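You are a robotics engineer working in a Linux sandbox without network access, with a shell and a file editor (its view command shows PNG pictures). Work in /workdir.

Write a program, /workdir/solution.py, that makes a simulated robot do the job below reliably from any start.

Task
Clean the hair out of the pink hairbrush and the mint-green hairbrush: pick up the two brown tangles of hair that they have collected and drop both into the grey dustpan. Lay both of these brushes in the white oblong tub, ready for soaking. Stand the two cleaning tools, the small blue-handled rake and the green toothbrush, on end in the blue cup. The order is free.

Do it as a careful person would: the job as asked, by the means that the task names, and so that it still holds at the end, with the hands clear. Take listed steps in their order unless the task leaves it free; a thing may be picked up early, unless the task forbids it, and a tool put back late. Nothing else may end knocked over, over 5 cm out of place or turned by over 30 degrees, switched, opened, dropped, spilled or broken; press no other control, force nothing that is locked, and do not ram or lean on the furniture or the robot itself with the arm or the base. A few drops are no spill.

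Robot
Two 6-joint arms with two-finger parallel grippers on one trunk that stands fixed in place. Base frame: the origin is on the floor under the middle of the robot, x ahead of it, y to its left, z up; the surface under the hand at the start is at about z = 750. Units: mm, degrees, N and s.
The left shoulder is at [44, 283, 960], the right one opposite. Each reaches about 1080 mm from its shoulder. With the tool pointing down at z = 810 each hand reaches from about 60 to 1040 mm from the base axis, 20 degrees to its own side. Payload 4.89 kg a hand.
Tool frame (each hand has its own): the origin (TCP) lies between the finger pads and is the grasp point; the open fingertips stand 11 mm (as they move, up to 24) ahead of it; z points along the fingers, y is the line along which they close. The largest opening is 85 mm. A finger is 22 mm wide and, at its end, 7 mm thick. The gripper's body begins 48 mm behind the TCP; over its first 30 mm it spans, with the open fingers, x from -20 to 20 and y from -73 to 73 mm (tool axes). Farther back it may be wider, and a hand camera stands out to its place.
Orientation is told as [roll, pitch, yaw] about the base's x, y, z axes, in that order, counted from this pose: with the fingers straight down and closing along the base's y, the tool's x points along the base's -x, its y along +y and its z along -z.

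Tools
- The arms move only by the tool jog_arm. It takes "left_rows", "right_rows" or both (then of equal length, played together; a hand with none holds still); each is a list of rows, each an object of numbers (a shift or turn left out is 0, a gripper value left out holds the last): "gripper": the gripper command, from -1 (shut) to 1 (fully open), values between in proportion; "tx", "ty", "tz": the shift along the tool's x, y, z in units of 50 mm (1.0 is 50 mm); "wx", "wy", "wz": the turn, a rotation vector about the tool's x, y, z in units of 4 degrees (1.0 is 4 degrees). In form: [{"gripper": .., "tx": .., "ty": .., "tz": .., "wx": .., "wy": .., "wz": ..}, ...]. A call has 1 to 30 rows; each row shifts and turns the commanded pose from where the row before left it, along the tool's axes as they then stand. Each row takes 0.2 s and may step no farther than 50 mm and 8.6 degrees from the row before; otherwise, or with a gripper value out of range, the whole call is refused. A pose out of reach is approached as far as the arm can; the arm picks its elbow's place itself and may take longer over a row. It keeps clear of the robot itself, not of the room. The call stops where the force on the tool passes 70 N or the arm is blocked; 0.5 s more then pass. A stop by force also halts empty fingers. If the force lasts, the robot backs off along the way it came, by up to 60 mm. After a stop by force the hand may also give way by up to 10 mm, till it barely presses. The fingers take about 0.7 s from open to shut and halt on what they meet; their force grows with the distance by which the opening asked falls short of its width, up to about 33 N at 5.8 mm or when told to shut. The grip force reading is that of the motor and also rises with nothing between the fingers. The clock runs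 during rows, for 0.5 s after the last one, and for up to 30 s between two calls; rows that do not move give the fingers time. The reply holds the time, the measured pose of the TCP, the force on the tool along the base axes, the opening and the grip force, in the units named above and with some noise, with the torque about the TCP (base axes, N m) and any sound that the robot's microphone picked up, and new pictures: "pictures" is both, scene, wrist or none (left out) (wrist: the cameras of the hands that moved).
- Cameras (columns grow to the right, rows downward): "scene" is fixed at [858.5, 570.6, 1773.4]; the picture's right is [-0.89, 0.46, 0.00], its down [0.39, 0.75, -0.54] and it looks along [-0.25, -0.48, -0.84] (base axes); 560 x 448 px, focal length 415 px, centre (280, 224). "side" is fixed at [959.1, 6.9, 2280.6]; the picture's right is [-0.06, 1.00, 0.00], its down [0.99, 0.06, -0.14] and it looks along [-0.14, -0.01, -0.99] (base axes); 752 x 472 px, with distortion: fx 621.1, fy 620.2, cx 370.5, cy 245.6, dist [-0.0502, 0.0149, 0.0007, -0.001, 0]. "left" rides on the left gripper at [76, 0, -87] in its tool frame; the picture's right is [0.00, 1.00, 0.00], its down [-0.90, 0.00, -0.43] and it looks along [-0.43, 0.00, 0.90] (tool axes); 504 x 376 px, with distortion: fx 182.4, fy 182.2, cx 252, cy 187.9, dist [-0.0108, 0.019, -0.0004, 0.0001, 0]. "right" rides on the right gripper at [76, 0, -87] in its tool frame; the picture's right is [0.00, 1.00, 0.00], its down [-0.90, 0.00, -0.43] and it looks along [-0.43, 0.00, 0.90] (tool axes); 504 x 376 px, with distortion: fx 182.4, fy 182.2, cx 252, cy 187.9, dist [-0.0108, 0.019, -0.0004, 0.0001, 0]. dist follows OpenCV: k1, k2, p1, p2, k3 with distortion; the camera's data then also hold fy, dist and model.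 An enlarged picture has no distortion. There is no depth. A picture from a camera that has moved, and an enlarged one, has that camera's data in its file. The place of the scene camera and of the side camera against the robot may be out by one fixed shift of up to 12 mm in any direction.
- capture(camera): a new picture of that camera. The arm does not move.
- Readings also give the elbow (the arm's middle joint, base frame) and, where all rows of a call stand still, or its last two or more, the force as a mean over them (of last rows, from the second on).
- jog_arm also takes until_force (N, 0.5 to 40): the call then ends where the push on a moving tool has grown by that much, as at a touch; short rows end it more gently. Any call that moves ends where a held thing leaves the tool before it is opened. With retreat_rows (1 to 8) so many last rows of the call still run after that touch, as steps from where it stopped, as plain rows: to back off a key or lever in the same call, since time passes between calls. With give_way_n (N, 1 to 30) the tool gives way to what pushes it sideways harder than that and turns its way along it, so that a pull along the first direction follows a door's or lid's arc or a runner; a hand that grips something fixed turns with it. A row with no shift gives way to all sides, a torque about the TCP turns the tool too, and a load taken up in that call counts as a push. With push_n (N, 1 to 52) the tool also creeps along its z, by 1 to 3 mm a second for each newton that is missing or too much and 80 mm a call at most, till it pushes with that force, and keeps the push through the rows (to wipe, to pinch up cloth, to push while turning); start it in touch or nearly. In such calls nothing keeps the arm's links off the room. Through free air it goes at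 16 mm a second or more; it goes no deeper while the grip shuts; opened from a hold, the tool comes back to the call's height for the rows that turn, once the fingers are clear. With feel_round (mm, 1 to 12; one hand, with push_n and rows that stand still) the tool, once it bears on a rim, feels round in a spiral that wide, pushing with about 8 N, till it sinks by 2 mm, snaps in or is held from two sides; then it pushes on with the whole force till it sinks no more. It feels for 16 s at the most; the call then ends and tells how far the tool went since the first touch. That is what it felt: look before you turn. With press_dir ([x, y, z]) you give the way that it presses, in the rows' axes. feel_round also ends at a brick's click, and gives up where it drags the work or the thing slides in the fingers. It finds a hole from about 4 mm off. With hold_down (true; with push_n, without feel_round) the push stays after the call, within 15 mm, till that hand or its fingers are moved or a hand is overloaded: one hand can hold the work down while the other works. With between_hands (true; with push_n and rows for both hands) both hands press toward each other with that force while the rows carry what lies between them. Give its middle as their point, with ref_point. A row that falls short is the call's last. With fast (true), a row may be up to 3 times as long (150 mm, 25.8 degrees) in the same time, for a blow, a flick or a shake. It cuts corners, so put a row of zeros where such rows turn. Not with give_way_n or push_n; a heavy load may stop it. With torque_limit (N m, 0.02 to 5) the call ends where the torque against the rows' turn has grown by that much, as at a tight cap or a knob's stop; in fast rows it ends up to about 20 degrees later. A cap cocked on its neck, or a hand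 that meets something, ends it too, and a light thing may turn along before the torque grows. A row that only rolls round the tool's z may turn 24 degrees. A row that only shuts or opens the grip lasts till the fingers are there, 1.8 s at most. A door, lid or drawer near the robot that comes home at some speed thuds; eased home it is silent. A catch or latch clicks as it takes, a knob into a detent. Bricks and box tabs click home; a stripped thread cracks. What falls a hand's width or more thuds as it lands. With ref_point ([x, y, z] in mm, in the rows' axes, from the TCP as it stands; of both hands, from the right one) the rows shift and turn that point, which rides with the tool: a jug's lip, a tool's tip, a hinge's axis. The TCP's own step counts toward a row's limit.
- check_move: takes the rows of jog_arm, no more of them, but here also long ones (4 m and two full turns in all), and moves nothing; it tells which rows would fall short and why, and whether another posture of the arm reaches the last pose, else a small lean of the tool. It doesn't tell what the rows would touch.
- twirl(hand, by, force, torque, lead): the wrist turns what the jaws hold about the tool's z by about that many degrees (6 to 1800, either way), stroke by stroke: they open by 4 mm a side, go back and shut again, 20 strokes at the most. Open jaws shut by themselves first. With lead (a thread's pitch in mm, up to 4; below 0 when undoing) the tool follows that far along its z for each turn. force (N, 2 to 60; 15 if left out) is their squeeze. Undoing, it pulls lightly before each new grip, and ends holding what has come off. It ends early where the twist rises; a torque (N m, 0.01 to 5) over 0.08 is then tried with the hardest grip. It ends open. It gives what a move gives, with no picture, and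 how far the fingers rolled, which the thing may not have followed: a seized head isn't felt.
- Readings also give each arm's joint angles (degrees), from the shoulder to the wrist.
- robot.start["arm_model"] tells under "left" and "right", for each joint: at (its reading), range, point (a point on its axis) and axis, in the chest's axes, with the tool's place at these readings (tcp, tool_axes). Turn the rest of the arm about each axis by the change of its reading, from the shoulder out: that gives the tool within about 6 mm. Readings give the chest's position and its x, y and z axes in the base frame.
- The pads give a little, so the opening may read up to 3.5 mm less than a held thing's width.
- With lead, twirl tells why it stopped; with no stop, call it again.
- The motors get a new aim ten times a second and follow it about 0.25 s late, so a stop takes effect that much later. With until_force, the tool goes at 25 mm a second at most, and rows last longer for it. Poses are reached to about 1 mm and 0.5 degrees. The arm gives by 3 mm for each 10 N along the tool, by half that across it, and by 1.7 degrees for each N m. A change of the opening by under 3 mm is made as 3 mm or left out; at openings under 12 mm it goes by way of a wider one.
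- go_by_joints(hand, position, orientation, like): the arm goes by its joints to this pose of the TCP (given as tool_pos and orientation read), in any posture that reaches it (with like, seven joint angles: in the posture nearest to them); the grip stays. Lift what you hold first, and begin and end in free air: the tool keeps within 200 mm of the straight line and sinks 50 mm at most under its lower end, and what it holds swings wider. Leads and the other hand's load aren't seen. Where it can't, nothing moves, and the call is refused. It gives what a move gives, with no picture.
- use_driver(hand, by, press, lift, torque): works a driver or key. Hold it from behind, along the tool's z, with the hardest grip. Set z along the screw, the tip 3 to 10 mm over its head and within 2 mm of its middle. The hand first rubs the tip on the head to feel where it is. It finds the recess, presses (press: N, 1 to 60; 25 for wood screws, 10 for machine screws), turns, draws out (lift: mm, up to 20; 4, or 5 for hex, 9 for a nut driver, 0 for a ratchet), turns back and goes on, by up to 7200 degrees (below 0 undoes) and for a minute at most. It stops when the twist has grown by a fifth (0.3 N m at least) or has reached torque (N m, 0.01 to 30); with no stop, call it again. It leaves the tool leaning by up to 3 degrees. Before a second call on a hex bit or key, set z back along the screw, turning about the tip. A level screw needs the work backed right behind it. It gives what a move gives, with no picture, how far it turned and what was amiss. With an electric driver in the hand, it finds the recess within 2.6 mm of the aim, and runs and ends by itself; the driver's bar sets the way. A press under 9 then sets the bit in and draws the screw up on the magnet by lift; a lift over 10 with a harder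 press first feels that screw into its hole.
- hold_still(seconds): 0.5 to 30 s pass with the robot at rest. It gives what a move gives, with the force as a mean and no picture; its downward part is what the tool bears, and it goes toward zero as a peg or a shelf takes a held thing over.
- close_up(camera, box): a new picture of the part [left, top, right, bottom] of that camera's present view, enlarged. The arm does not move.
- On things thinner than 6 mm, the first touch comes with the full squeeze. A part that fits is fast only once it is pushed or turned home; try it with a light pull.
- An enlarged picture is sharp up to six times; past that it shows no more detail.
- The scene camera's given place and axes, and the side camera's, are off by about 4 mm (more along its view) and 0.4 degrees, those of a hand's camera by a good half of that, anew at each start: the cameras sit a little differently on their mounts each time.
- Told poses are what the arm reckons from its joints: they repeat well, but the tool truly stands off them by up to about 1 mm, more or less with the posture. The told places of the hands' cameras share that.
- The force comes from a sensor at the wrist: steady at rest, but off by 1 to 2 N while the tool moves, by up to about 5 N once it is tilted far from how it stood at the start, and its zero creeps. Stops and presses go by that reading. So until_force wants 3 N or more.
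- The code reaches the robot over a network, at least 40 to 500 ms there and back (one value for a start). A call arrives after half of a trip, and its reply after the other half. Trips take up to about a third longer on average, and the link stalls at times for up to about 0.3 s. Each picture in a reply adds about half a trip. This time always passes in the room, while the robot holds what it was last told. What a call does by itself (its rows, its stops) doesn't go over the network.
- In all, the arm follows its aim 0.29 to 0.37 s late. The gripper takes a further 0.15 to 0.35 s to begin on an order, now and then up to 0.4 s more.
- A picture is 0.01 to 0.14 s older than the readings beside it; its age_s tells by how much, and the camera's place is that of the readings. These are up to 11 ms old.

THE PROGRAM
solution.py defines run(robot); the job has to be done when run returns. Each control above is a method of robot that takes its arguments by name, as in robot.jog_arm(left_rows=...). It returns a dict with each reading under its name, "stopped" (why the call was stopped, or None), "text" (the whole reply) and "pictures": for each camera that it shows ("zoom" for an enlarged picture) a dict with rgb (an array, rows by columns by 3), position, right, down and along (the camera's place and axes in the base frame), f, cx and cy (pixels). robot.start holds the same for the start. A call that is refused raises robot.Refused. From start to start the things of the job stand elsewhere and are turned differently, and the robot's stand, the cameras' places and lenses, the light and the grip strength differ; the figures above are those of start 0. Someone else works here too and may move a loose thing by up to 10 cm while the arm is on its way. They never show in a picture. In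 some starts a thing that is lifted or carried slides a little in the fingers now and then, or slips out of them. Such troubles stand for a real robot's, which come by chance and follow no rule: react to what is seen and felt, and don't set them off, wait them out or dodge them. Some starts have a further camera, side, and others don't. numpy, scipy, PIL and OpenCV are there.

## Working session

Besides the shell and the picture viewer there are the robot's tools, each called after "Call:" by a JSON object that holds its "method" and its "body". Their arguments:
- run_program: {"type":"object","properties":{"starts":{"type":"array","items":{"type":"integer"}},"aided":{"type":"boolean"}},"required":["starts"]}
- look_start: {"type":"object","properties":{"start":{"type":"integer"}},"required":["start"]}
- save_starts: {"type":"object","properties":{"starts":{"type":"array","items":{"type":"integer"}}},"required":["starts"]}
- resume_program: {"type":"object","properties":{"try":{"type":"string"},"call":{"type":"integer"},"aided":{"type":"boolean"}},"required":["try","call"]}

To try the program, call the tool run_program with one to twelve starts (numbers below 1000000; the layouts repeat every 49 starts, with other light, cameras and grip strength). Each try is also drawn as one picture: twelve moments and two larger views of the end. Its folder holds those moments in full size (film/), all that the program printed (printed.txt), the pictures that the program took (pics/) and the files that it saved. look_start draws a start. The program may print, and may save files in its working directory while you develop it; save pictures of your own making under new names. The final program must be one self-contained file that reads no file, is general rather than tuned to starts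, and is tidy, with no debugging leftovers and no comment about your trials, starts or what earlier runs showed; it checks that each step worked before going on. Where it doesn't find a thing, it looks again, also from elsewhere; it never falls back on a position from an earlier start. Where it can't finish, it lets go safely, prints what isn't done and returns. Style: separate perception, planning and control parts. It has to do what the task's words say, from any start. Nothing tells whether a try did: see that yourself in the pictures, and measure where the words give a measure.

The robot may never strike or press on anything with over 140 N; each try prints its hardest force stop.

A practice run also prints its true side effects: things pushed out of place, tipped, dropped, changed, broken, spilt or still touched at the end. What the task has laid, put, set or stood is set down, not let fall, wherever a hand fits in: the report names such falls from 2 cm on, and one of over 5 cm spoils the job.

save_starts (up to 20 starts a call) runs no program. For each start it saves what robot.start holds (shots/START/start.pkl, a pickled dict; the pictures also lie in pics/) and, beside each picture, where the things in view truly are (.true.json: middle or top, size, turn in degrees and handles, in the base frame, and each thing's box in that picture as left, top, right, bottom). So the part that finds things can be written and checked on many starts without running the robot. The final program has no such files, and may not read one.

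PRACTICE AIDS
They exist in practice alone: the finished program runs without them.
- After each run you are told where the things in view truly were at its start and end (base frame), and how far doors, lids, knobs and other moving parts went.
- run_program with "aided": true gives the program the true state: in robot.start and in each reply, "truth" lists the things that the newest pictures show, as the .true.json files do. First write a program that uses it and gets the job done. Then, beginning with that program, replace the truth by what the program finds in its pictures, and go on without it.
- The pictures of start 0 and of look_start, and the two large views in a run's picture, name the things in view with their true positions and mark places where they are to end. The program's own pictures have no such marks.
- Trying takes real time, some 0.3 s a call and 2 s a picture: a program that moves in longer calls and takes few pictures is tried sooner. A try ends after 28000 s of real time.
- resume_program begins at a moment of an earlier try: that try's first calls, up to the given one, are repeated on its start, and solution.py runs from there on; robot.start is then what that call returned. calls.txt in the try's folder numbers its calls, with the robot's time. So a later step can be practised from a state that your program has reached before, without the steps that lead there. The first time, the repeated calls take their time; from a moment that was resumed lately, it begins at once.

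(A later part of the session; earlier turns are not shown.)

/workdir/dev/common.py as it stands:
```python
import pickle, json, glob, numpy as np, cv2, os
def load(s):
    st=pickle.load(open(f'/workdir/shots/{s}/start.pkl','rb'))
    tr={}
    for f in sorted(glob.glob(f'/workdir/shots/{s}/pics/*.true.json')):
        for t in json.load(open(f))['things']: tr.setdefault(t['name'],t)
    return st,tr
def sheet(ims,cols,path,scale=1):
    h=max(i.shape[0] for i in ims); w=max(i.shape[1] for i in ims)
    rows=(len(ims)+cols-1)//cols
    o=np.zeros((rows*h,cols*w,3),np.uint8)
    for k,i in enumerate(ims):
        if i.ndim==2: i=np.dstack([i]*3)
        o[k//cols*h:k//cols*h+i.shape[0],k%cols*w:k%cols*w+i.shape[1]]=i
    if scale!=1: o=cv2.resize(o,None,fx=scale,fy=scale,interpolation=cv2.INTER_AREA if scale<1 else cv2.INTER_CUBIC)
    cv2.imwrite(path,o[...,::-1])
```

View /workdir/viz/sides0.png

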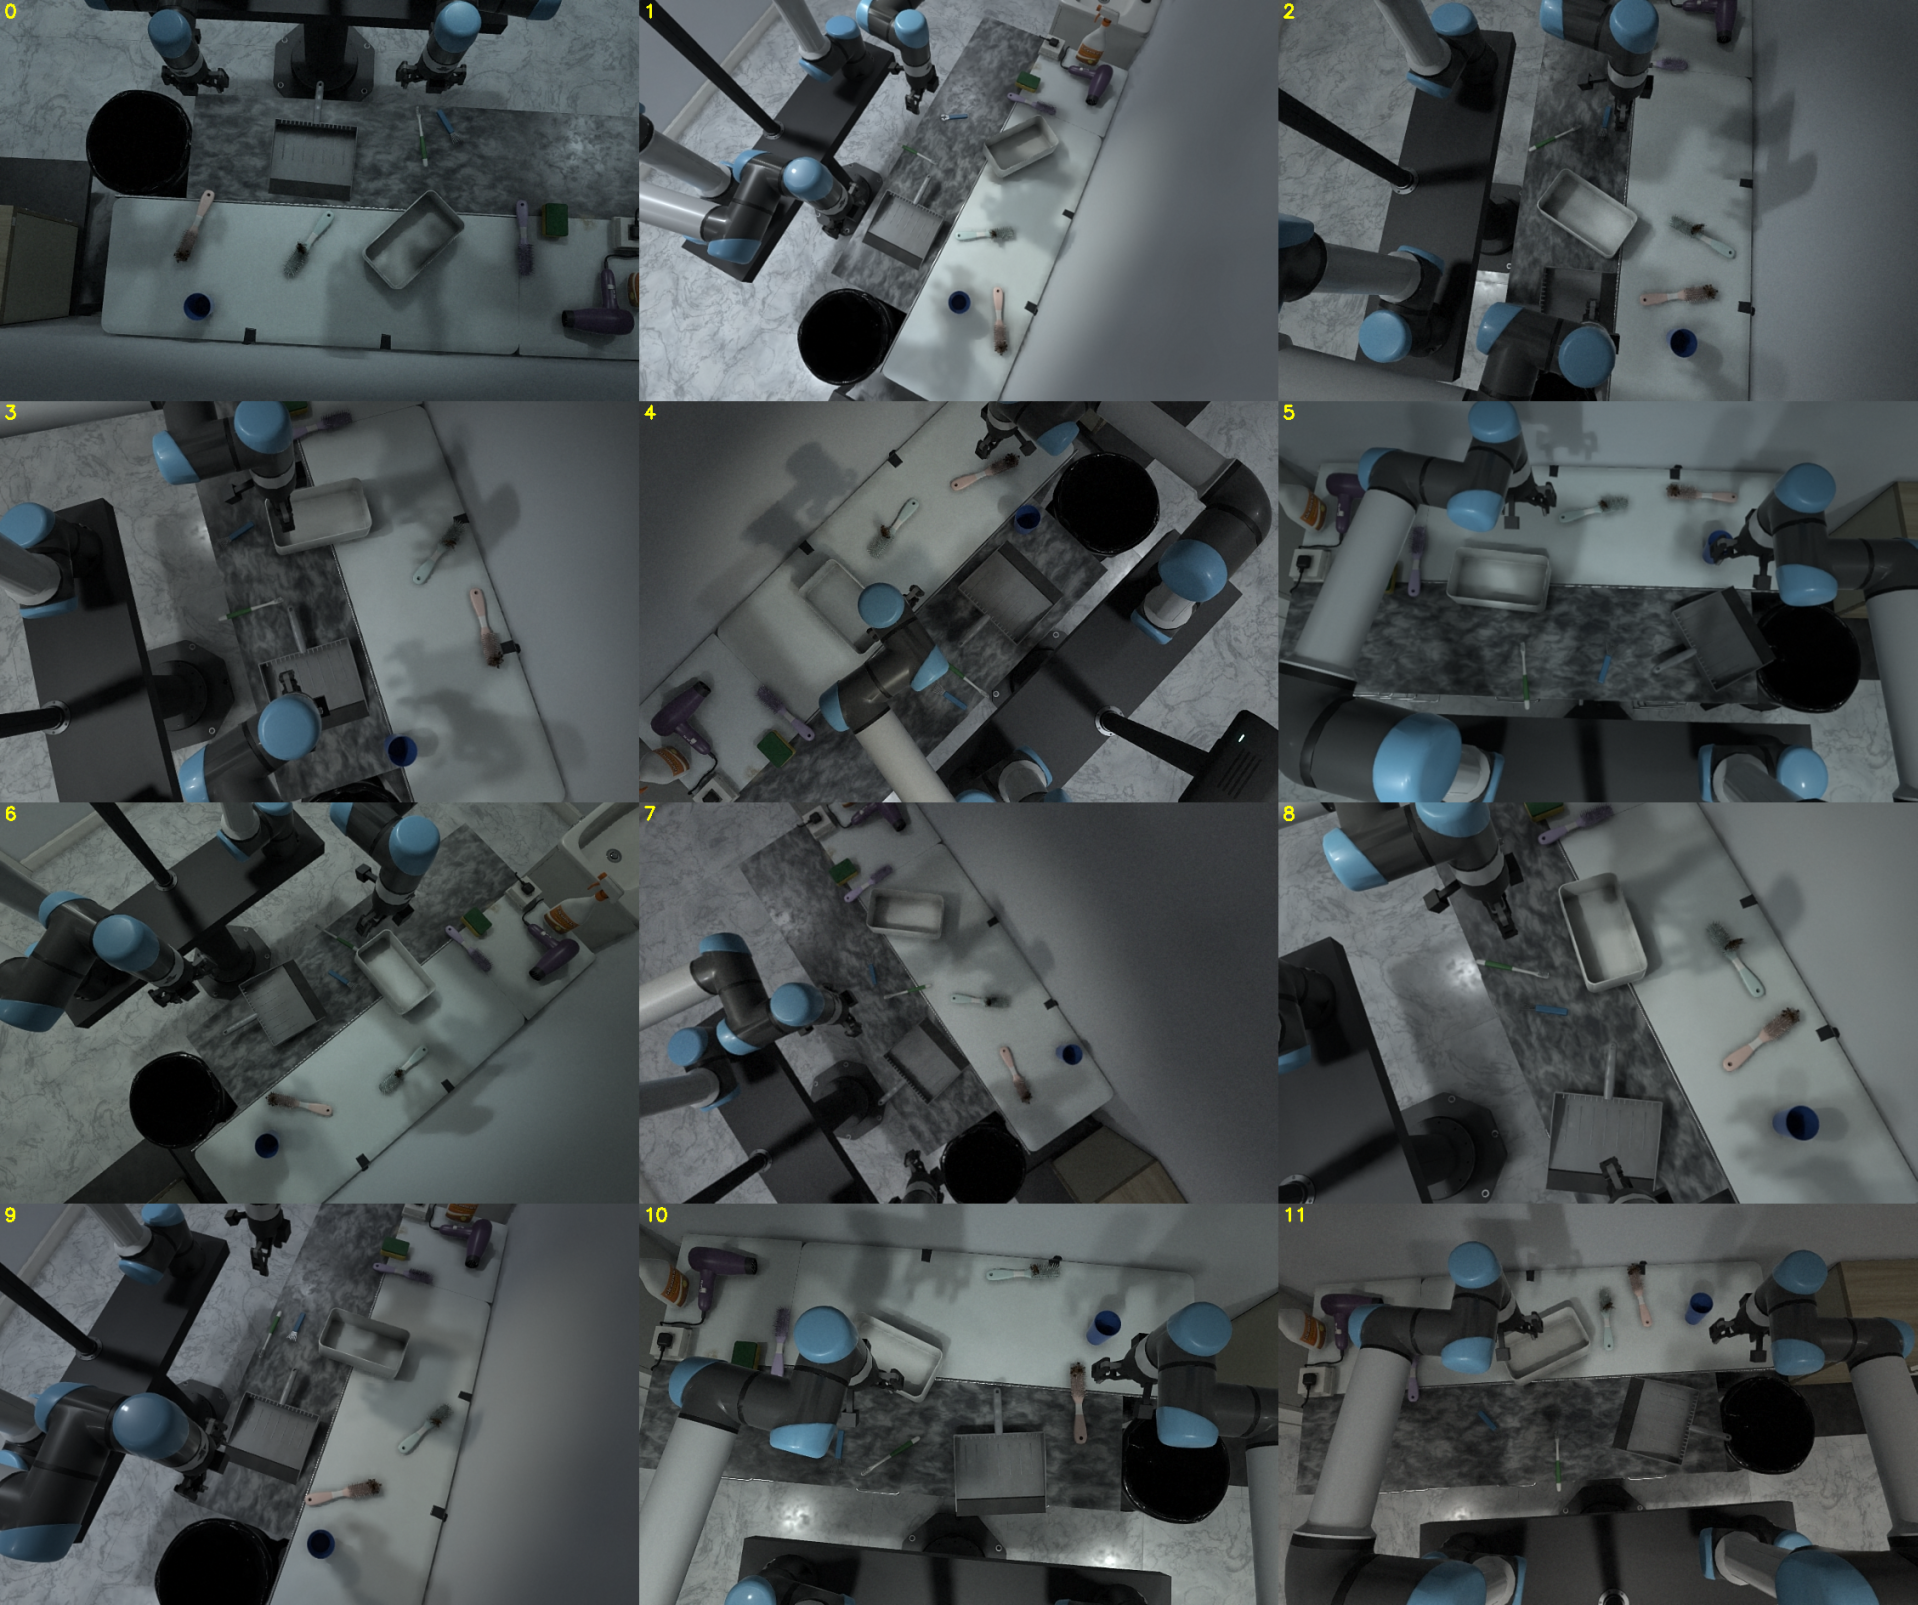

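View /workdir/viz/sides1.png

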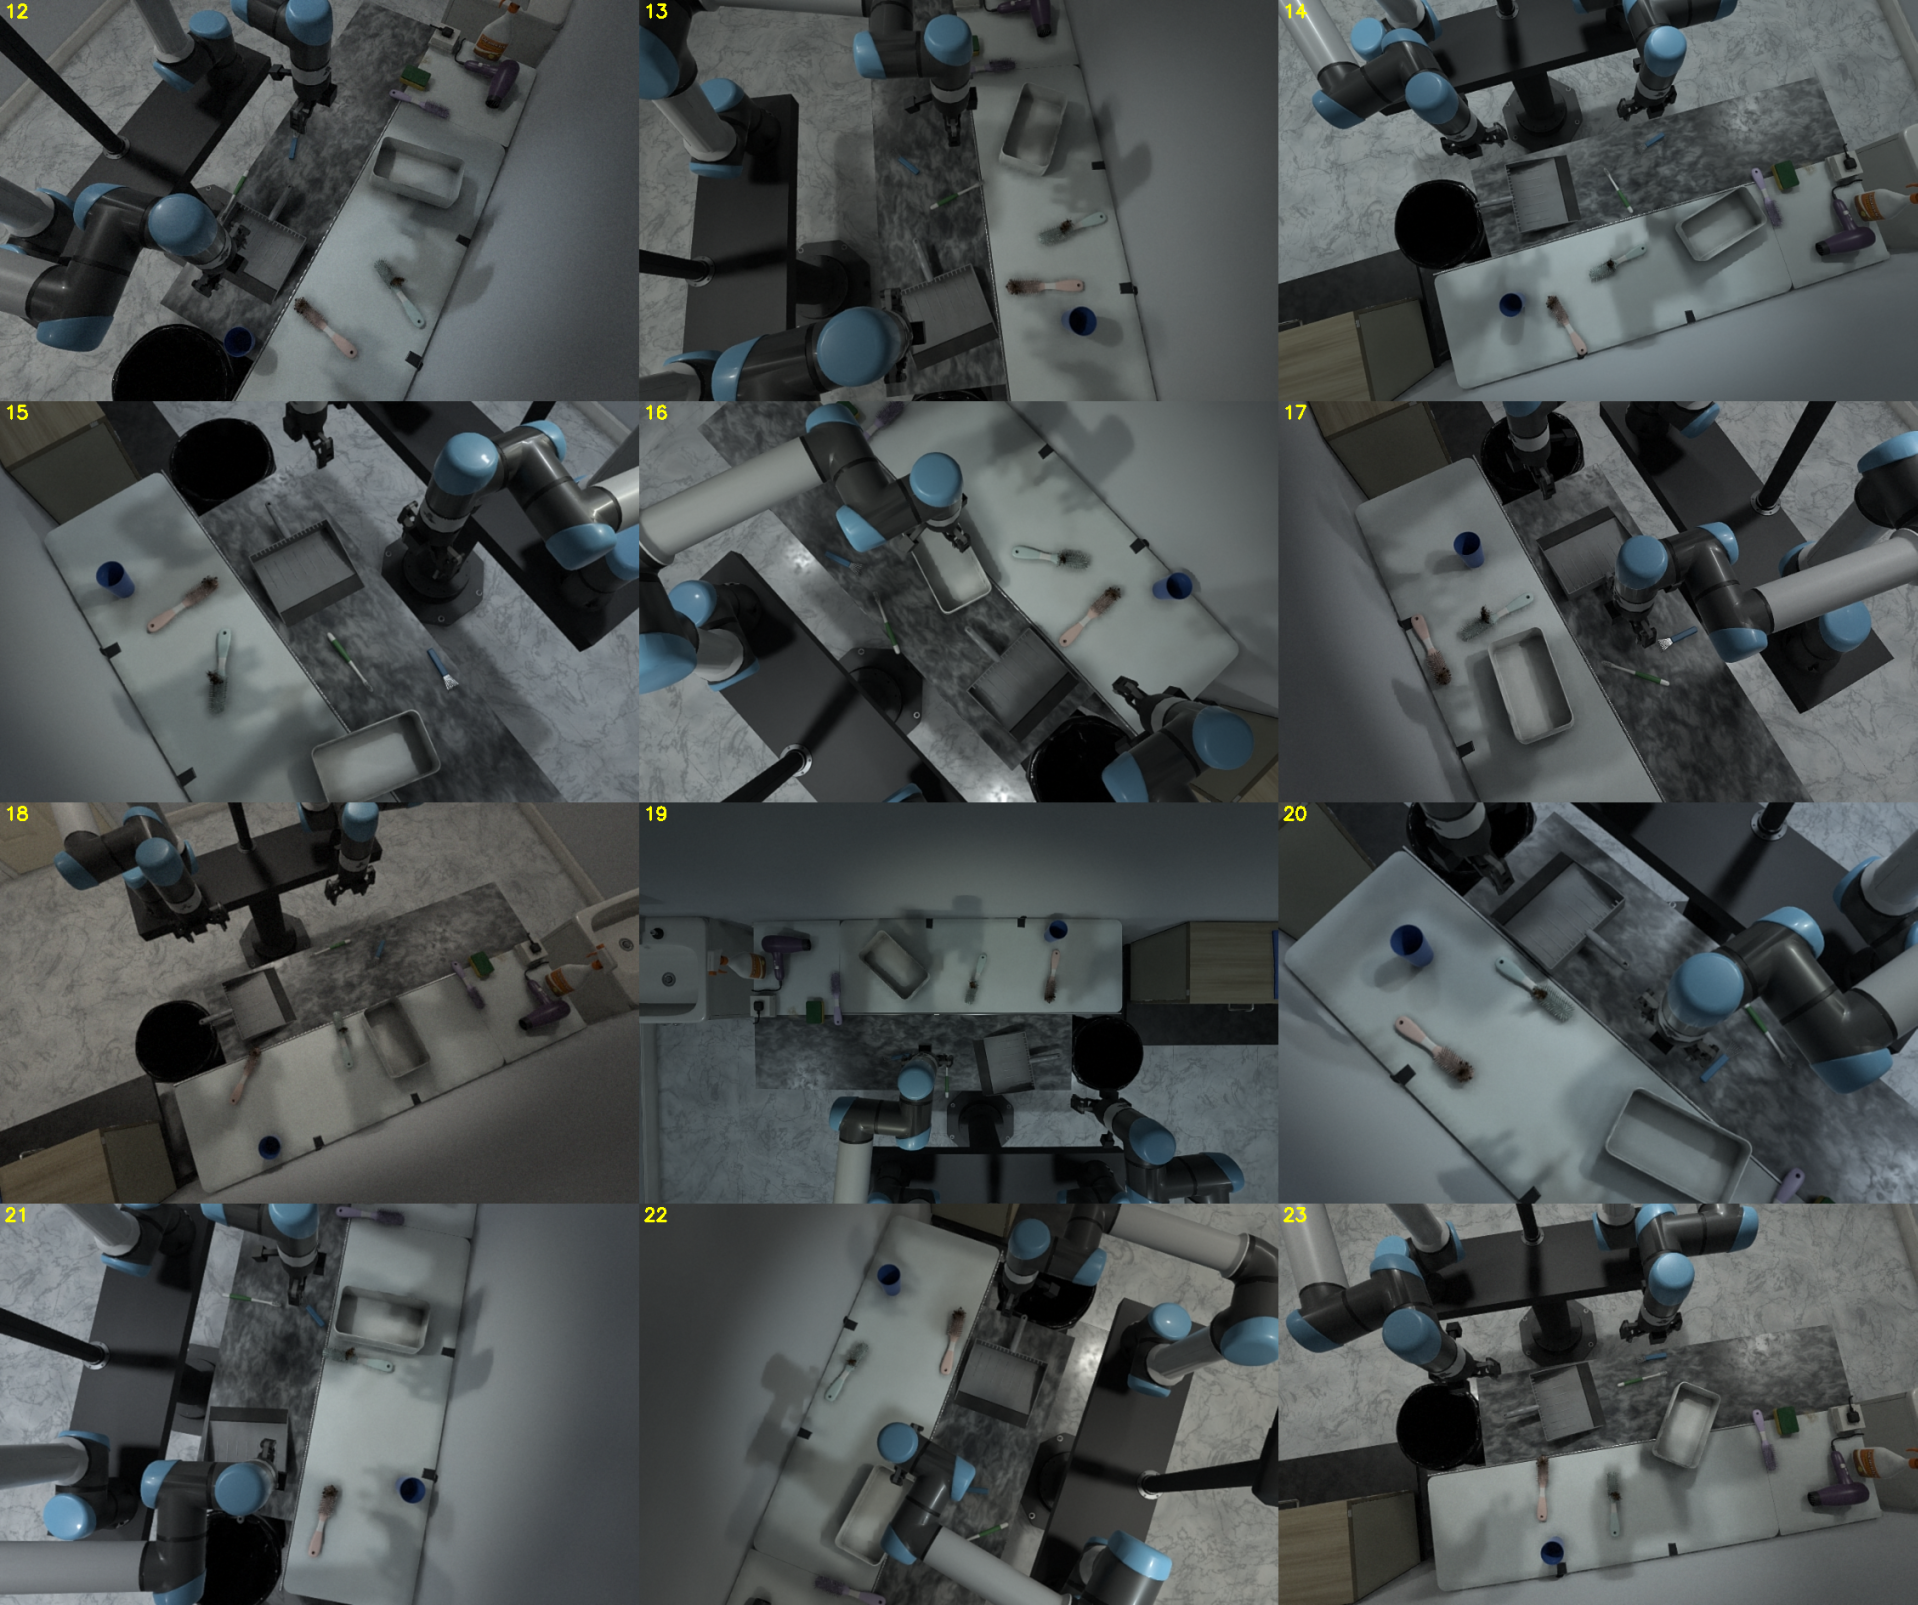

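```bash
cd /workdir/dev && python3 -c "
from common import *
L=np.array([60,420]);R=np.array([60,-420])
names=['pink hairbrush','round hair tangle','mint hairbrush','long hair tangle','dustpan','soaking tub','plastic cup','brush-cleaning rake','old toothbrush']
print('  ',' | '.join(n[:9].ljust(9) for n in names))
for s in range(35):
    st,tr=load(s)
    o=[]
    for n in names:
        p=np.array(tr[n].get('centre',tr[n].get('top'))[:2])
        o.append('%4d %4d'%(np.linalg.norm(p-L),np.linalg.norm(p-R)))
    print('%2d'%s,' | '.join(o))
for s in range(8):
    st,tr=load(s)
    for b,t in [('pink hairbrush','round hair tangle'),('mint hairbrush','long hair tangle')]:
        a=np.radians(tr[b]['yaw']);M=np.array([[np.cos(a),np.sin(a),0],[-np.sin(a),np.cos(a),0],[0,0,1]])
        c=np.array(tr[b]['centre']);c[2]=750
        print(s,t,(M@(np.array(tr[t]['centre'])-c)).round(),[(M@(np.array(k)-c)).round().tolist() for k in tr[t]['corners']])
"

```

```text
   pink hair | round hai | mint hair | long hair | dustpan   | soaking t | plastic c | brush-cle | old tooth
 0 1080  763 | 1163  849 |  904  889 |  933  899 |  652  633 |  784 1041 | 1224  993 |  426  910 |  470  855
 1 1189  990 | 1272 1023 |  908  905 |  930  937 |  709  631 |  781 1117 | 1074  838 |  473  945 |  479  730
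 2  980  728 | 1033  821 |  917  848 |  886  832 |  832  368 |  625  564 | 1070  715 |  469  821 |  360  687
 3 1140 1067 | 1179 1036 | 1005 1115 | 1029 1146 |  709  631 |  671  999 | 1009  688 |  434  884 |  503  693
 4  948  650 |  993  605 |  809  844 |  796  864 |  537  518 |  642  958 |  800  468 |  271  737 |  321  673
 5 1068  796 | 1010  818 |  820  855 |  838  841 |  772  336 |  496  861 |  948  596 |  505  481 |  299  667
 6  953  844 |  932  757 |  939 1130 |  941 1108 |  630  628 |  644 1060 | 1063  831 |  569  884 |  416  880
 7 1054  818 | 1106  792 |  929  964 |  958  971 |  679  624 |  800 1190 | 1233 1009 |  576  977 |  670  907
 8 1096 1002 | 1166 1094 | 1053 1122 | 1045 1138 |  770  617 |  734 1006 | 1173  921 |  569  781 |  497  867
 9  972  821 | 1010  912 | 1010 1101 | 1023 1131 |  676  660 |  702 1013 | 1058  771 |  472  870 |  413  787
10  906  553 |  956  646 | 1075  969 | 1091  959 |  642  510 |  648  900 | 1077  754 |  357  843 |  412  716
11  992  849 | 1059  941 |  862  826 |  891  851 |  740  407 |  680  865 | 1045  732 |  399  864 |  385  626
12  917  754 |  836  678 |  936  959 |  907  949 |  602  585 |  741 1097 |  895  542 |  356  803 |  451  543
13  996  872 |  918  788 | 1018 1037 |  989 1007 |  753  591 |  870 1157 | 1104  904 |  467  840 |  658  843
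14 1141 1071 | 1077  979 |  911 1026 |  921 1010 |  773  637 |  843 1248 | 1110  915 |  491  926 |  660  883
15 1072  931 | 1001  841 |  981 1016 |  995 1048 |  776  644 |  727 1129 | 1241 1012 |  447  907 |  657  891
16  990  726 | 1056  817 |  895  827 |  923  830 |  775  484 |  601  751 | 1210  927 |  324  803 |  416  602
17 1015  955 |  972  991 |  844  771 |  873  798 |  607  514 |  741  900 |  958  692 |  348  701 |  466  799
18 1098  803 | 1005  748 |  886  937 |  855  918 |  871  578 |  897 1091 | 1290 1062 |  542  925 |  513  724
19 1072  856 |  993  770 |  895  960 |  864  945 |  712  577 |  878 1204 | 1209 1026 |  498  967 |  476  744
20 1003  806 |  939  824 |  772  593 |  753  610 |  692  429 |  587  940 | 1042  647 |  395  790 |  270  773
21 1000  619 |  933  639 |  695  846 |  664  827 |  749  401 |  699  965 | 1059  869 |  491  827 |  314  739
22  866  608 |  945  597 |  967  952 |  971  928 |  738  438 |  597  984 | 1126  837 |  427  719 |  305  794
23  939  850 |  856  773 |  920 1040 |  888 1020 |  669  640 |  651 1071 | 1102 1041 |  387  868 |  468  867
24  807  717 |  893  721 |  961  989 |  992 1010 |  715  490 |  620 1032 | 1045  786 |  498  795 |  478  635
25 1180  933 | 1098  908 |  945 1035 |  975 1048 |  676  660 |  715 1038 |  931  687 |  502  922 |  432  726
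26 1159 1030 | 1067  962 |  963 1025 |  939  993 |  674  707 |  822 1124 |  874  651 |  646  902 |  457  999
27 1056  902 | 1025  949 |  880  981 |  899 1012 |  619  564 |  847 1170 |  885  765 |  499  766 |  543  918
28 1100  835 | 1009  791 |  942  933 |  919  936 |  607  514 |  523  927 |  908  518 |  303  757 |  385  626
29  983  813 |  918  723 |  989  948 | 1013  981 |  799  411 |  711 1015 | 1065  655 |  323  820 |  661  656
30 1079  732 | 1163  758 |  922  858 |  951  863 |  724  329 |  668  883 |  858  570 |  418  852 |  439  637
31  938  757 | 1027  827 | 1054 1024 | 1047 1042 |  785  483 |  796  963 | 1181  893 |  456  874 |  502  494
32  979  872 | 1061  958 |  943  924 |  914  898 |  753  536 |  893 1038 | 1041  847 |  610  960 |  427  835
33 1038 1033 | 1036 1099 |  848  855 |  878  875 |  638  622 |  792 1125 |  968  698 |  498  968 |  359  893
34  915  814 | 1001  891 |  975 1048 |  944 1023 |  727  573 |  846 1192 | 1154  949 |  387  834 |  608  812
0 round hair tangle [93.  1. 31.] [[109.0, 3.0, 29.0], [91.0, 18.0, 28.0], [74.0, 7.0, 33.0], [89.0, -19.0, 28.0]]
0 long hair tangle [30. -6. 44.] [[33.0, 6.0, 24.0], [24.0, 5.0, 36.0], [26.0, -20.0, 60.0], [36.0, -16.0, 40.0]]
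1 round hair tangle [93.  1. 31.] [[92.0, 17.0, 28.0], [74.0, 7.0, 33.0], [89.0, -19.0, 28.0], [109.0, 3.0, 29.0]]
1 long hair tangle [31. -5. 44.] [[34.0, -19.0, 42.0], [38.0, 2.0, 20.0], [25.0, 6.0, 35.0], [27.0, -20.0, 60.0]]
2 round hair tangle [93.  3. 31.] [[109.0, 4.0, 30.0], [91.0, 19.0, 28.0], [73.0, 9.0, 33.0], [89.0, -18.0, 28.0]]
2 long hair tangle [31. -6. 44.] [[27.0, -21.0, 60.0], [36.0, -17.0, 40.0], [34.0, 5.0, 24.0], [25.0, 5.0, 36.0]]
3 round hair tangle [92.  3. 31.] [[92.0, 19.0, 28.0], [74.0, 8.0, 33.0], [89.0, -18.0, 28.0], [109.0, 3.0, 29.0]]
3 long hair tangle [31. -6. 44.] [[37.0, -16.0, 40.0], [38.0, 2.0, 20.0], [26.0, 5.0, 36.0], [27.0, -20.0, 60.0]]
4 round hair tangle [92.  2. 31.] [[91.0, 17.0, 28.0], [74.0, 7.0, 33.0], [90.0, -19.0, 28.0], [109.0, 3.0, 30.0]]
4 long hair tangle [32. -6. 44.] [[27.0, -20.0, 60.0], [36.0, -16.0, 40.0], [38.0, 2.0, 20.0], [26.0, 6.0, 36.0]]
5 round hair tangle [92.  2. 31.] [[89.0, -18.0, 28.0], [109.0, 4.0, 29.0], [91.0, 19.0, 28.0], [74.0, 8.0, 33.0]]
5 long hair tangle [32. -6. 44.] [[38.0, 2.0, 20.0], [26.0, 6.0, 36.0], [27.0, -21.0, 60.0], [37.0, -16.0, 40.0]]
6 round hair tangle [93.  2. 31.] [[74.0, 8.0, 33.0], [89.0, -18.0, 28.0], [109.0, 3.0, 30.0], [91.0, 17.0, 28.0]]
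6 long hair tangle [31. -7. 44.] [[37.0, 2.0, 20.0], [25.0, 6.0, 36.0], [27.0, -20.0, 60.0], [34.0, -19.0, 42.0]]
7 round hair tangle [93.  2. 31.] [[91.0, 18.0, 28.0], [74.0, 8.0, 33.0], [89.0, -19.0, 28.0], [109.0, 3.0, 30.0]]
7 long hair tangle [32. -6. 44.] [[39.0, 2.0, 20.0], [27.0, 5.0, 36.0], [27.0, -20.0, 60.0], [35.0, -19.0, 42.0]]
```

```bash
cd /workdir && cat > dev/lib0.py <<'E'
import pickle, time
import numpy as np, cv2
from scipy.spatial.transform import Rotation as Rot
DOWN=np.diag([-1.,1,-1])
def rpy2R(o): return Rot.from_euler('xyz',o,degrees=True).as_matrix()@DOWN
class Bot:
    def __init__(s,robot): s.r=robot; s.last=robot.start; s.shots=[]
    def pose(s,h): return np.array(s.last[h+'_tool_pos'],float),rpy2R(s.last[h+'_orientation'])
    def rows(s,p0,R0,p1,R1,step=45,turn=8):
        w=Rot.from_matrix(R0.T@R1).as_rotvec(degrees=True)
        n=max(1,int(np.ceil(max(np.linalg.norm(p1-p0)/step,np.linalg.norm(w)/turn))))
        out=[];R=R0;dR=Rot.from_rotvec(w/n,degrees=True).as_matrix()
        for i in range(n):
            t=R.T@(p1-p0)/n/50
            out.append(dict(tx=t[0],ty=t[1],tz=t[2],wx=w[0]/n/4,wy=w[1]/n/4,wz=w[2]/n/4)); R=R@dR
        return [{k:float(v) for k,v in r.items()} for r in out]
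    def move(s,h,p,R,step=45,**kw):
        rows=s.rows(*s.pose(h),np.array(p,float),R,step)
        for i in range(0,len(rows),30):
            s.last=s.r.jog_arm(**{h+'_rows':rows[i:i+30]},**kw)
        q,Q=s.pose(h)
        print('move',h,np.round(p),'err',(q-p).round(1),Rot.from_matrix(Q.T@R).as_rotvec(degrees=True).round(2),s.last['stopped'],s.last[h+'_wrist_force'],s.last[h+'_joint angles'],s.last['t'])
        return s.last
    def grip(s,h,g,n=1):
        s.last=s.r.jog_arm(**{h+'_rows':[dict(gripper=g)]*n})
        print('grip',g,s.last[h+'_gripper_width'],s.last[h+'_grip_force'],s.last[h+'_wrist_force'],s.last['stopped'],s.last['t'])
    def shot(s,cam,box=None,tag=''):
        r=s.r.capture(camera=cam) if box is None else s.r.close_up(camera=cam,box=[int(b) for b in box])
        p=dict(list(r['pictures'].values())[0]); p['tag']=tag;p['cam']=cam;p['truth']=r.get('truth');p['box']=box
        p['poses']={h:s.pose(h) for h in ('left','right')}
        s.shots.append(p); return p,r
    def save(s): pickle.dump(s.shots,open('shots.pkl','wb'))
def proj(p,X):
    d=np.array(X,float)-p['position']; z=d@p['along']
    return np.array([p['cx']+p['f']*(d@p['right'])/z,p['cy']+p['f']*(d@p['down'])/z])
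E
cat dev/lib0.py > solution.py; cat >> solution.py <<'E'
def run(robot):
    b=Bot(robot)
    T=robot.start['truth']; print(type(T),T)
    T={t['name']:t for t in (T['things'] if isinstance(T,dict) else T)}
    p,r=b.shot('scene',[0,0,560,448]); print({k:v for k,v in r.items() if k not in('pictures','truth')}); print({k:(v if k!='rgb' else v.shape) for k,v in p.items() if k!='truth'})
    for cam,box in [('scene',[100,150,300,250]),('right',[0,0,504,376]),('right',[126,0,378,188]),('right',[126,0,226,188])]:
        p,r=b.shot(cam,box);print({k:(v if k!='rgb' else v.shape) for k,v in p.items() if k not in('truth','poses')})
    for h,names in [('right',['pink hairbrush','plastic cup','dustpan']),('left',['mint hairbrush','soaking tub','brush-cleaning rake','old toothbrush'])]:
        home=b.pose(h)
        for n in names:
            c=np.array(T[n].get('centre',T[n].get('top')))
            tilt=-30 if c[0]>900 else 0
            R=rpy2R([0,tilt,0])
            d=250 if n in('dustpan','soaking tub') else 150
            b.move(h,c-R[:,2]*d-R[:,0]*30,R)
            p,r=b.shot(h,None,n)
            u=proj(p,c); k=105
            b.shot(h,[u[0]-k,max(0,u[1]-k),u[0]+k,u[1]+k],n)
            if 'hairbrush' in n:
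                u=proj(p,T['round hair tangle' if 'pink' in n else 'long hair tangle']['centre']); k=40
                b.shot(h,[u[0]-k,u[1]-k,u[0]+k,u[1]+k],n)
        b.move(h,*home)
    print(b.last['text'],list(b.last))
    b.grip('left',-1); b.shot('left')
    b.grip('left',-0.2); b.shot('left')
    b.save()
E
```

```text
(no output)
```

Call:
{"method": "run_program", "body": {"starts": [0], "aided": true}}

```text
start 0: the program ran to its end; ended at 26 s after 34 calls; force stops 0; side effects: none; picture: runs/003_start0/film.png
truly, at the start (base frame, mm): round hair tangle middle [908.0, -377.0, 781.0]; dustpan middle [547.0, -15.0, 782.0], turned -3.0 degrees; long hair tangle middle [874.0, -37.0, 794.0]; pink hairbrush middle [820.0, -348.0, 764.0], turned -19.0 degrees; soaking tub top [832.0, 279.0, 753.0], turned -45.0 degrees; mint hairbrush middle [852.0, -16.0, 764.0], turned -33.0 degrees; brush-cleaning rake middle [485.0, 385.0, 757.0], turned 32.0 degrees; plastic cup middle [1047.0, -305.0, 800.0], turned 63.0 degrees; old toothbrush middle [516.0, 304.0, 758.0], turned -171.0 degrees
truly, at the end (base frame, mm): round hair tangle middle [908.0, -377.0, 781.0]; dustpan middle [547.0, -15.0, 782.0], turned -3.0 degrees; long hair tangle middle [874.0, -37.0, 794.0]; pink hairbrush middle [820.0, -348.0, 764.0], turned -19.0 degrees; soaking tub top [832.0, 279.0, 753.0], turned -45.0 degrees; mint hairbrush middle [852.0, -16.0, 764.0], turned -33.0 degrees; brush-cleaning rake middle [485.0, 385.0, 757.0], turned 32.0 degrees; plastic cup middle [1047.0, -305.0, 800.0], turned 63.0 degrees; old toothbrush middle [516.0, 304.0, 758.0], turned -171.0 degrees
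truly, parts that move: top right table drawer slides from 0 (shut) to 344 (open) mm: 0 at the start, 0 to 0 on the way, 0 at the end; centre table drawer slides from 0 (shut) to 344 (open) mm: 0 at the start, 0 to 0 on the way, 0 at the end
 right [ 850. -348.  914.] err [ 0.1  0.8 -0.1] [-0.  -0.1  0.1] None [-0.2, -0.1, 0.2] [-4.5, 45.7, 0.0, 59.3, 104.8, 90.0, -4.5] 3.1
move right [ 998. -305.  945.] err [-0.6 -0.1 -0.1] [ 0.15 -0.3  -0.09] None [0.3, -0.7, -0.6] [-1.4, 55.0, 0.0, 49.5, 134.2, 89.2, -1.1] 4.9
move right [ 577.  -15. 1032.] err [-0.2  0.2 -3.1] [-0.1  0.7 -0.2] None [0.1, -0.5, 0.0] [26.5, 21.8, 0.0, 80.6, 103.0, 90.4, 26.7] 8.2
move right [ 523. -289. 1090.] err [ 1.1 -0.7  0.8] [-0.  -0.4  0.1] None [-0.4, -0.5, 0.2] [-0.4, -3.3, 0.0, 100.8, 97.1, 90.0, -0.5] 10.7
move left [882. -16. 914.] err [-24.6  16.7  13.6] [-0.1  0.2 -0.1] None [0.3, 0.2, 0.0] [19.2, 74.6, 0.0, 1.2, 76.0, 89.9, 19.1] 13.8
move left [ 862.  279. 1003.] err [-1.8 -0.1  0.4] [-0.2  0.1 -0.1] None [-0.1, 0.2, 0.1] [0.4, 46.6, 0.0, 44.4, 91.1, 89.8, 0.3] 16.3
move left [515. 385. 907.] err [-0.2 -0.6  0.7] [-0.1  0.2  0.4] None [0.8, 0.3, 0.2] [-12.7, 2.9, 0.0, 123.9, 127.0, 89.8, -12.3] 19.0
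move left [546. 304. 908.] err [-0.7 -0.3 -0.7] [ 0.4 -0.6 -0.1] None [0.0, 0.4, 0.1] [-1.9, 8.9, 0.0, 116.9, 125.2, 90.4, -2.0] 20.3
move left [ 510.  233. 1145.] err [-1.2  0.5  0.1] [ 0.1  0.5 -0. ] None [0.3, 0.3, 0.1] [6.6, -3.7, 0.0, 93.4, 90.2, 90.1, 6.5] 22.4
t: 22.4
left_tool_pos: [508.4, 233.9, 1145.3]
left_orientation: [0.0, -0.6, -0.1]
left_wrist_force: [0.3, 0.3, 0.1]
left_moment: [-0.05, 0.06, 0.0]
left_gripper_width: 85.2
left_grip_force: 0.2
left_joint angles: [6.6, -3.7, 0.0, 93.4, 90.2, 90.1, 6.5]
left_elbow: [32.1, 416.2, 1384.1]
right_tool_pos: [524.0, -289.1, 1091.1]
right_orientation: [-0.1, 0.3, 0.1]
right_wrist_force: [0.2, -0.1, -0.3]
right_moment: [0.02, 0.04, 0.01]
right_gripper_width: 85.2
right_grip_force: 0.1
right_joint angles: [-0.3, -3.3, 0.0, 100.7, 97.1, 90.1, -0.4]
right_elbow: [36.2, -413.2, 1384.1]
left joints allow a turn about the tool's z of: [180.0, -160.0]
chest position: [0.2, 0.0, 960.0]
chest axes: [[1.0, 0.0, -0.0001], [0.0, 1.0, 0.0], [0.0001, 0.0, 1.0]] ['stopped', 'text', 't', 'left_tool_pos', 'left_orientation', 'left_wrist_force', 'left_moment', 'left_gripper_width', 'left_grip_force', 'left_joint angles', 'left_elbow', 'right_tool_pos', 'right_orientation', 'right_wrist_force', 'right_moment', 'right_gripper_width', 'right_grip_force', 'right_joint angles', 'right_elbow', "left joints allow a turn about the tool's z of", 'chest position', 'chest axes', 'truth', 'pictures']
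grip -1 0.0 26.4 [0.2, 0.4, -0.1] None 24.2
grip -0.2 34.0 0.0 [0.2, 0.2, -0.2] None 25.8
```

```bash
cd /workdir; ls -R runs/003_start0 | head -80; head -c 6000 runs/003_start0/printed.txt; cat runs/003_start0/calls.txt | cut -c1-200 | head -20; cd dev; python3 -c "
from common import *
f=glob.glob('../runs/003_start0/**/shots.pkl',recursive=True)[0]
S=pickle.load(open(f,'rb'))
print([(s['tag'],s['rgb'].shape) for s in S])
sheet([s['rgb'] for s in S if s['box'] is None],3,'../viz/a.png')
sheet([s['rgb'] for s in S[5:] if s['box'] is not None],3,'../viz/b.png')
"
```

```text
runs/003_start0:
calls.txt
film
film.png
pics
printed.txt
shots.pkl
solution.py

runs/003_start0/film:
00_0s.png
01_0s.png
02_5s.png
03_5s.png
04_11s.png
05_11s.png
06_16s.png
07_16s.png
08_22s.png
09_22s.png
10_26s.png
11_26s.png

runs/003_start0/pics:
000_left.json
000_left.png
000_right.json
000_right.png
000_scene.json
000_scene.png
000_side.json
000_side.png
001_zoom.json
001_zoom.png
002_zoom.json
002_zoom.png
003_zoom.json
003_zoom.png
004_zoom.json
004_zoom.png
005_zoom.json
005_zoom.png
007_right.json
007_right.png
008_zoom.json
008_zoom.png
009_zoom.json
009_zoom.png
011_right.json
011_right.png
012_zoom.json
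012_zoom.png
015_right.json
015_right.png
016_zoom.json
016_zoom.png
020_left.json
020_left.png
021_zoom.json
021_zoom.png
022_zoom.json
022_zoom.png
025_left.json
025_left.png
026_zoom.json
026_zoom.png
028_left.json
028_left.png
029_zoom.json
029_zoom.png
031_left.json
031_left.png
032_zoom.json
032_zoom.png
036_left.json
036_left.png
038_left.json
038_left.png
<class 'list'> [{'name': 'round hair tangle', 'centre': [908.0, -377.0, 781.0], 'corners': [[924.0, -381.0, 779.0], [912.0, -361.0, 778.0], [892.0, -365.0, 783.0], [898.0, -395.0, 778.0]], 'top_z': 787.0}, {'name': 'dustpan', 'centre': [547.0, -15.0, 782.0], 'size': [343.0, 245.0, 64.0], 'yaw': -3.0, 'tilt': 0, 'foot_top_z': [750.0, 814.0], 'handles': [[429.0, -9.0, 799.0]]}, {'name': 'long hair tangle', 'centre': [874.0, -37.0, 794.0], 'corners': [[883.0, -29.0, 774.0], [875.0, -25.0, 786.0], [863.0, -47.0, 810.0], [873.0, -49.0, 790.0]], 'top_z': 818.0}, {'name': 'pink hairbrush', 'centre': [820.0, -348.0, 764.0], 'size': [224.0, 48.0, 29.0], 'yaw': -19.0, 'tilt': 0, 'foot_top_z': [750.0, 779.0]}, {'name': 'soaking tub', 'top': [832.0, 279.0, 753.0], 'size': [250.0, 130.0], 'yaw': -45.0}, {'name': 'mint hairbrush', 'centre': [852.0, -16.0, 764.0], 'size': [224.0, 48.0, 29.0], 'yaw': -33.0, 'tilt': 0, 'foot_top_z': [750.0, 779.0]}, {'name': 'brush-cleaning rake', 'centre': [485.0, 385.0, 757.0], 'size': [122.0, 38.0, 14.0], 'yaw': 32.0, 'tilt': 0, 'foot_top_z': [750.0, 764.0]}, {'name': 'plastic cup', 'centre': [1047.0, -305.0, 800.0], 'size': [74.0, 72.0, 100.0], 'yaw': 63.0, 'tilt': 0, 'foot_top_z': [750.0, 850.0]}, {'name': 'old toothbrush', 'centre': [516.0, 304.0, 758.0], 'size': [190.0, 15.0, 17.0], 'yaw': -171.0, 'tilt': 0, 'foot_top_z': [750.0, 767.0], 'handles': [[554.0, 310.0, 754.0]]}]
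{'stopped': None, 'text': '1.00 times; it has an f, cx and cy of its own', '1.00 times; it has an f, cx and cy of its own': ''}
{'position': array([ 858.5,  570.6, 1773.4]), 'right': array([-0.8893,  0.4572,  0.    ]), 'down': array([ 0.3853,  0.7495, -0.5383]), 'along': array([-0.2461, -0.4787, -0.8427]), 'f': 415.4, 'cx': 280.0, 'cy': 224.0, 'age_s': 0.08, 'rgb': (448, 560, 3), 'tag': '', 'cam': 'scene', 'box': [0, 0, 560, 448], 'poses': {'left': (array([ 509.6,  233.4, 1145.1]), array([[-0.99999695,  0.00174837,  0.00174228],
       [ 0.00174533,  0.99999695, -0.00174837],
       [-0.00174533, -0.00174533, -0.99999695]])), 'right': (array([ 522.6, -288.9, 1090.5]), array([[-0.99999848,  0.        ,  0.00174533],
       [ 0.        ,  1.        ,  0.        ],
       [-0.00174533,  0.        , -0.99999848]]))}}
{'position': array([ 858.5,  570.6, 1773.4]), 'right': array([-0.8893,  0.4572,  0.    ]), 'down': array([ 0.3853,  0.7495, -0.5383]), 'along': array([-0.2461, -0.4787, -0.8427]), 'f': 1163.2, 'cx': 504.0, 'cy': 291.2, 'age_s': 0.066, 'rgb': (448, 560, 3), 'tag': '', 'cam': 'scene', 'box': [100, 150, 300, 250]}
{'position': array([ 447.9, -288.4, 1177.9]), 'right': array([-1.3e-03,  1.0e+00, -4.0e-04]), 'down': array([0.9028, 0.0014, 0.4301]), 'along': array([ 4.301e-01,  2.000e-04, -9.028e-01]), 'f': 184.1, 'cx': 252.0, 'cy': 187.8, 'age_s': 0.039, 'rgb': (376, 504, 3), 'tag': '', 'cam': 'right', 'box': [0, 0, 504, 376]}
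{'position': array([ 448. , -288.4, 1177.9]), 'right': array([-1.2e-03,  1.0e+00, -5.0e-04]), 'down': array([0.9028, 0.0013, 0.4301]), 'along': array([ 4.301e-01,  1.000e-04, -9.028e-01]), 'f': 364.5, 'cx': 251.9, 'cy': 373.9, 'age_s': 0.016, 'rgb': (376, 504, 3), 'tag': '', 'cam': 'right', 'box': [126, 0, 378, 188]}
{'position': array([ 447.9, -288.4, 1177.9]), 'right': array([-1.3e-03,  1.0e+00, -5.0e-04]), 'down': array([0.9028, 0.0014, 0.4301]), 'along': array([ 4.301e-01,  1.000e-04, -9.028e-01]), 'f': 368.7, 'cx': 405.3, 'cy': 376.0, 'age_s': 0.035, 'rgb': (376, 504, 3), 'tag': '', 'cam': 'right', 'box': [126, 0, 226, 188]}
move right [ 850. -348.  914.] err [ 0.1  0.8 -0.1] [-0.  -0.1  0.1] None [-0.2, -0.1, 0.2] [-4.5, 45.7, 0.0, 59.3, 104.8, 90.0, -4.5] 3.1
move right [ 998. -305.  945.] err [-0.6 -0.1 -0.1] [ 0.15 -0.3  -0.09] None [0.3, -0.7, -0.6] [-1.4, 55.0, 0.0, 49.5, 134.2, 89.2, -1.1] 4.9
move right [ 577.  -15. 1032.] err [-0.2  0.2 -3.1] [-0.1  0.7 -0.2] None [0.1, -0.5, 0.0] [26.5, 21.8, 0.0, 80.6, 103.0, 90.4, 26.7] 8.2
move right [ 523. -289. 1090.] err [ 1.1 -0.7  0.8] [-0.  -0.4  0.1] None [-0.4, -0.5, 0.2] [-0.4, -3.3, 0.0, 100.8, 97.1, 90.0, -0.5] 10.7
move left [882. -16. 914.] err [-24.6  16.7  13.6] [-0.1  0.2 -0.1] None [0.3, 0.2, 0.0] [19.2, 74.6, 0.0, 1.2, 76.0, 89.9, 19.1] 13.8
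move left [ 862.  279. 1003.] err [-1.8 -0.1  0.4] [-0.2  0.1 -0.1] None [-0.1, 0.2, 0.1] [0.4, 46.6, 0.0, 44.4, 91.1, 89.8, 0.3] 16.3
move left [515. 385. 907.] err [-0.2 -0.6  0.7] [-0.1  0.2  0.4] None [0.8, 0.3, 0.2] [-12.7, 2.9, 0.0, 123.9, 127.0, 89.8, -12.3] 19.0
move left [546. 304. 908.] err [-0.7 -0.3 -0.7] [ 0.4 -0.6 -0.1] None [0.0, 0.4, 0.1] [-1.9, 8.9, 0.0, 116.9, 125.2, 90.4, -2.0] 20.3
move left [ 510.  233. 1145.] err [-1.2  0.5  0.1] [ 0.1  0.5 -0. ] None [0.3, 0.3, 0.1] [6.6, -3.7, 0.0, 93.4, 90.2, 90.1, 6.5] 22.4
t: 22.4
left_tool_pos: [508.4, 233.9, 1145.3]
left_orientation: [0.0, -0.6, -0.1]
left_wrist_force: [0.3, 0.3, 0.1]
left_moment: [-0.05, 0.06, 0.0]
left_gripper_width: 85.2
left_grip_force: 0.2
left_joint angles: [6.6, -3.7, 0.0, 93.4, 90.2, 90.1, 6.5]
left_elbow: [32.1, 416.2, 1384.1]
right_tool_pos: [524.0, -289.1, 1091.1]
right_orientation: [-0.1, 0.3, 0.1]
right_wrist_force: [0.2, -0.1, -0.3]
right_moment: [0.02, 0.04, 0.01]
right_gripper_width: 85.2
right_grip_force: 0.1
right_joint angles: [-0.3, -3.3, 0.0, 100.7, 97.1, 90.1, -0.4]
right_elbow: [36.2, -413.2, 1384.1]
left joints allow a turn about the tool's z of: [180.0, -160.0]
chest position: [0.2, 0.0, 960.0]
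chest axes: [[1.0, 0.0, -0.0001], [0.0, 1.0, 0.0], [0.0001, 0.0, 1.0]] ['stopped', 'text', 't', 'left_tool_pos', 'left_orientation', 'left_wrist_force', 'left_moment', 'left_gripper_width', 'left_grip_force', 'left_joint angles', 'left_elbow', 'right_tool_pos', 'right_orientation', 'right_wrist_force', 'right_moment', 'right_gripper_width', 'right_grip_force', 'right_joint angles', 'right_elbow', "left joints allow a turn about the tool's z of", 'chest position', 'chest axes', 'truth', 'pictures']
grip -1 0.0 26.4 [0.2, 0.4, -0.1] None 24.2
grip -0.2 34.0 0.0 [0.2, 0.21 0.1 s close_up
2 0.2 s close_up
3 0.3 s close_up
4 0.5 s close_up
5 0.6 s close_up
6 3.1 s jog_arm
7 3.1 s capture
8 3.3 s close_up
9 3.4 s close_up
10 4.9 s jog_arm
11 5.0 s capture
12 5.1 s close_up
13 8.2 s jog_arm
14 8.2 s capture
15 8.4 s close_up
16 10.7 s jog_arm
17 13.8 s jog_arm
18 13.9 s capture
19 14.0 s close_up
20 14.2 s close_up
[('', (448, 560, 3)), ('', (448, 560, 3)), ('', (376, 504, 3)), ('', (376, 504, 3)), ('', (376, 504, 3)), ('pink hairbrush', (376, 504, 3)), ('pink hairbrush', (376, 504, 3)), ('pink hairbrush', (376, 504, 3)), ('plastic cup', (376, 504, 3)), ('plastic cup', (376, 504, 3)), ('dustpan', (376, 504, 3)), ('dustpan', (376, 504, 3)), ('mint hairbrush', (376, 504, 3)), ('mint hairbrush', (376, 504, 3)), ('mint hairbrush', (376, 504, 3)), ('soaking tub', (376, 504, 3)), ('soaking tub', (376, 504, 3)), ('brush-cleaning rake', (376, 504, 3)), ('brush-cleaning rake', (376, 504, 3)), ('old toothbrush', (376, 504, 3)), ('old toothbrush', (376, 504, 3)), ('', (376, 504, 3)), ('', (376, 504, 3))]
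```

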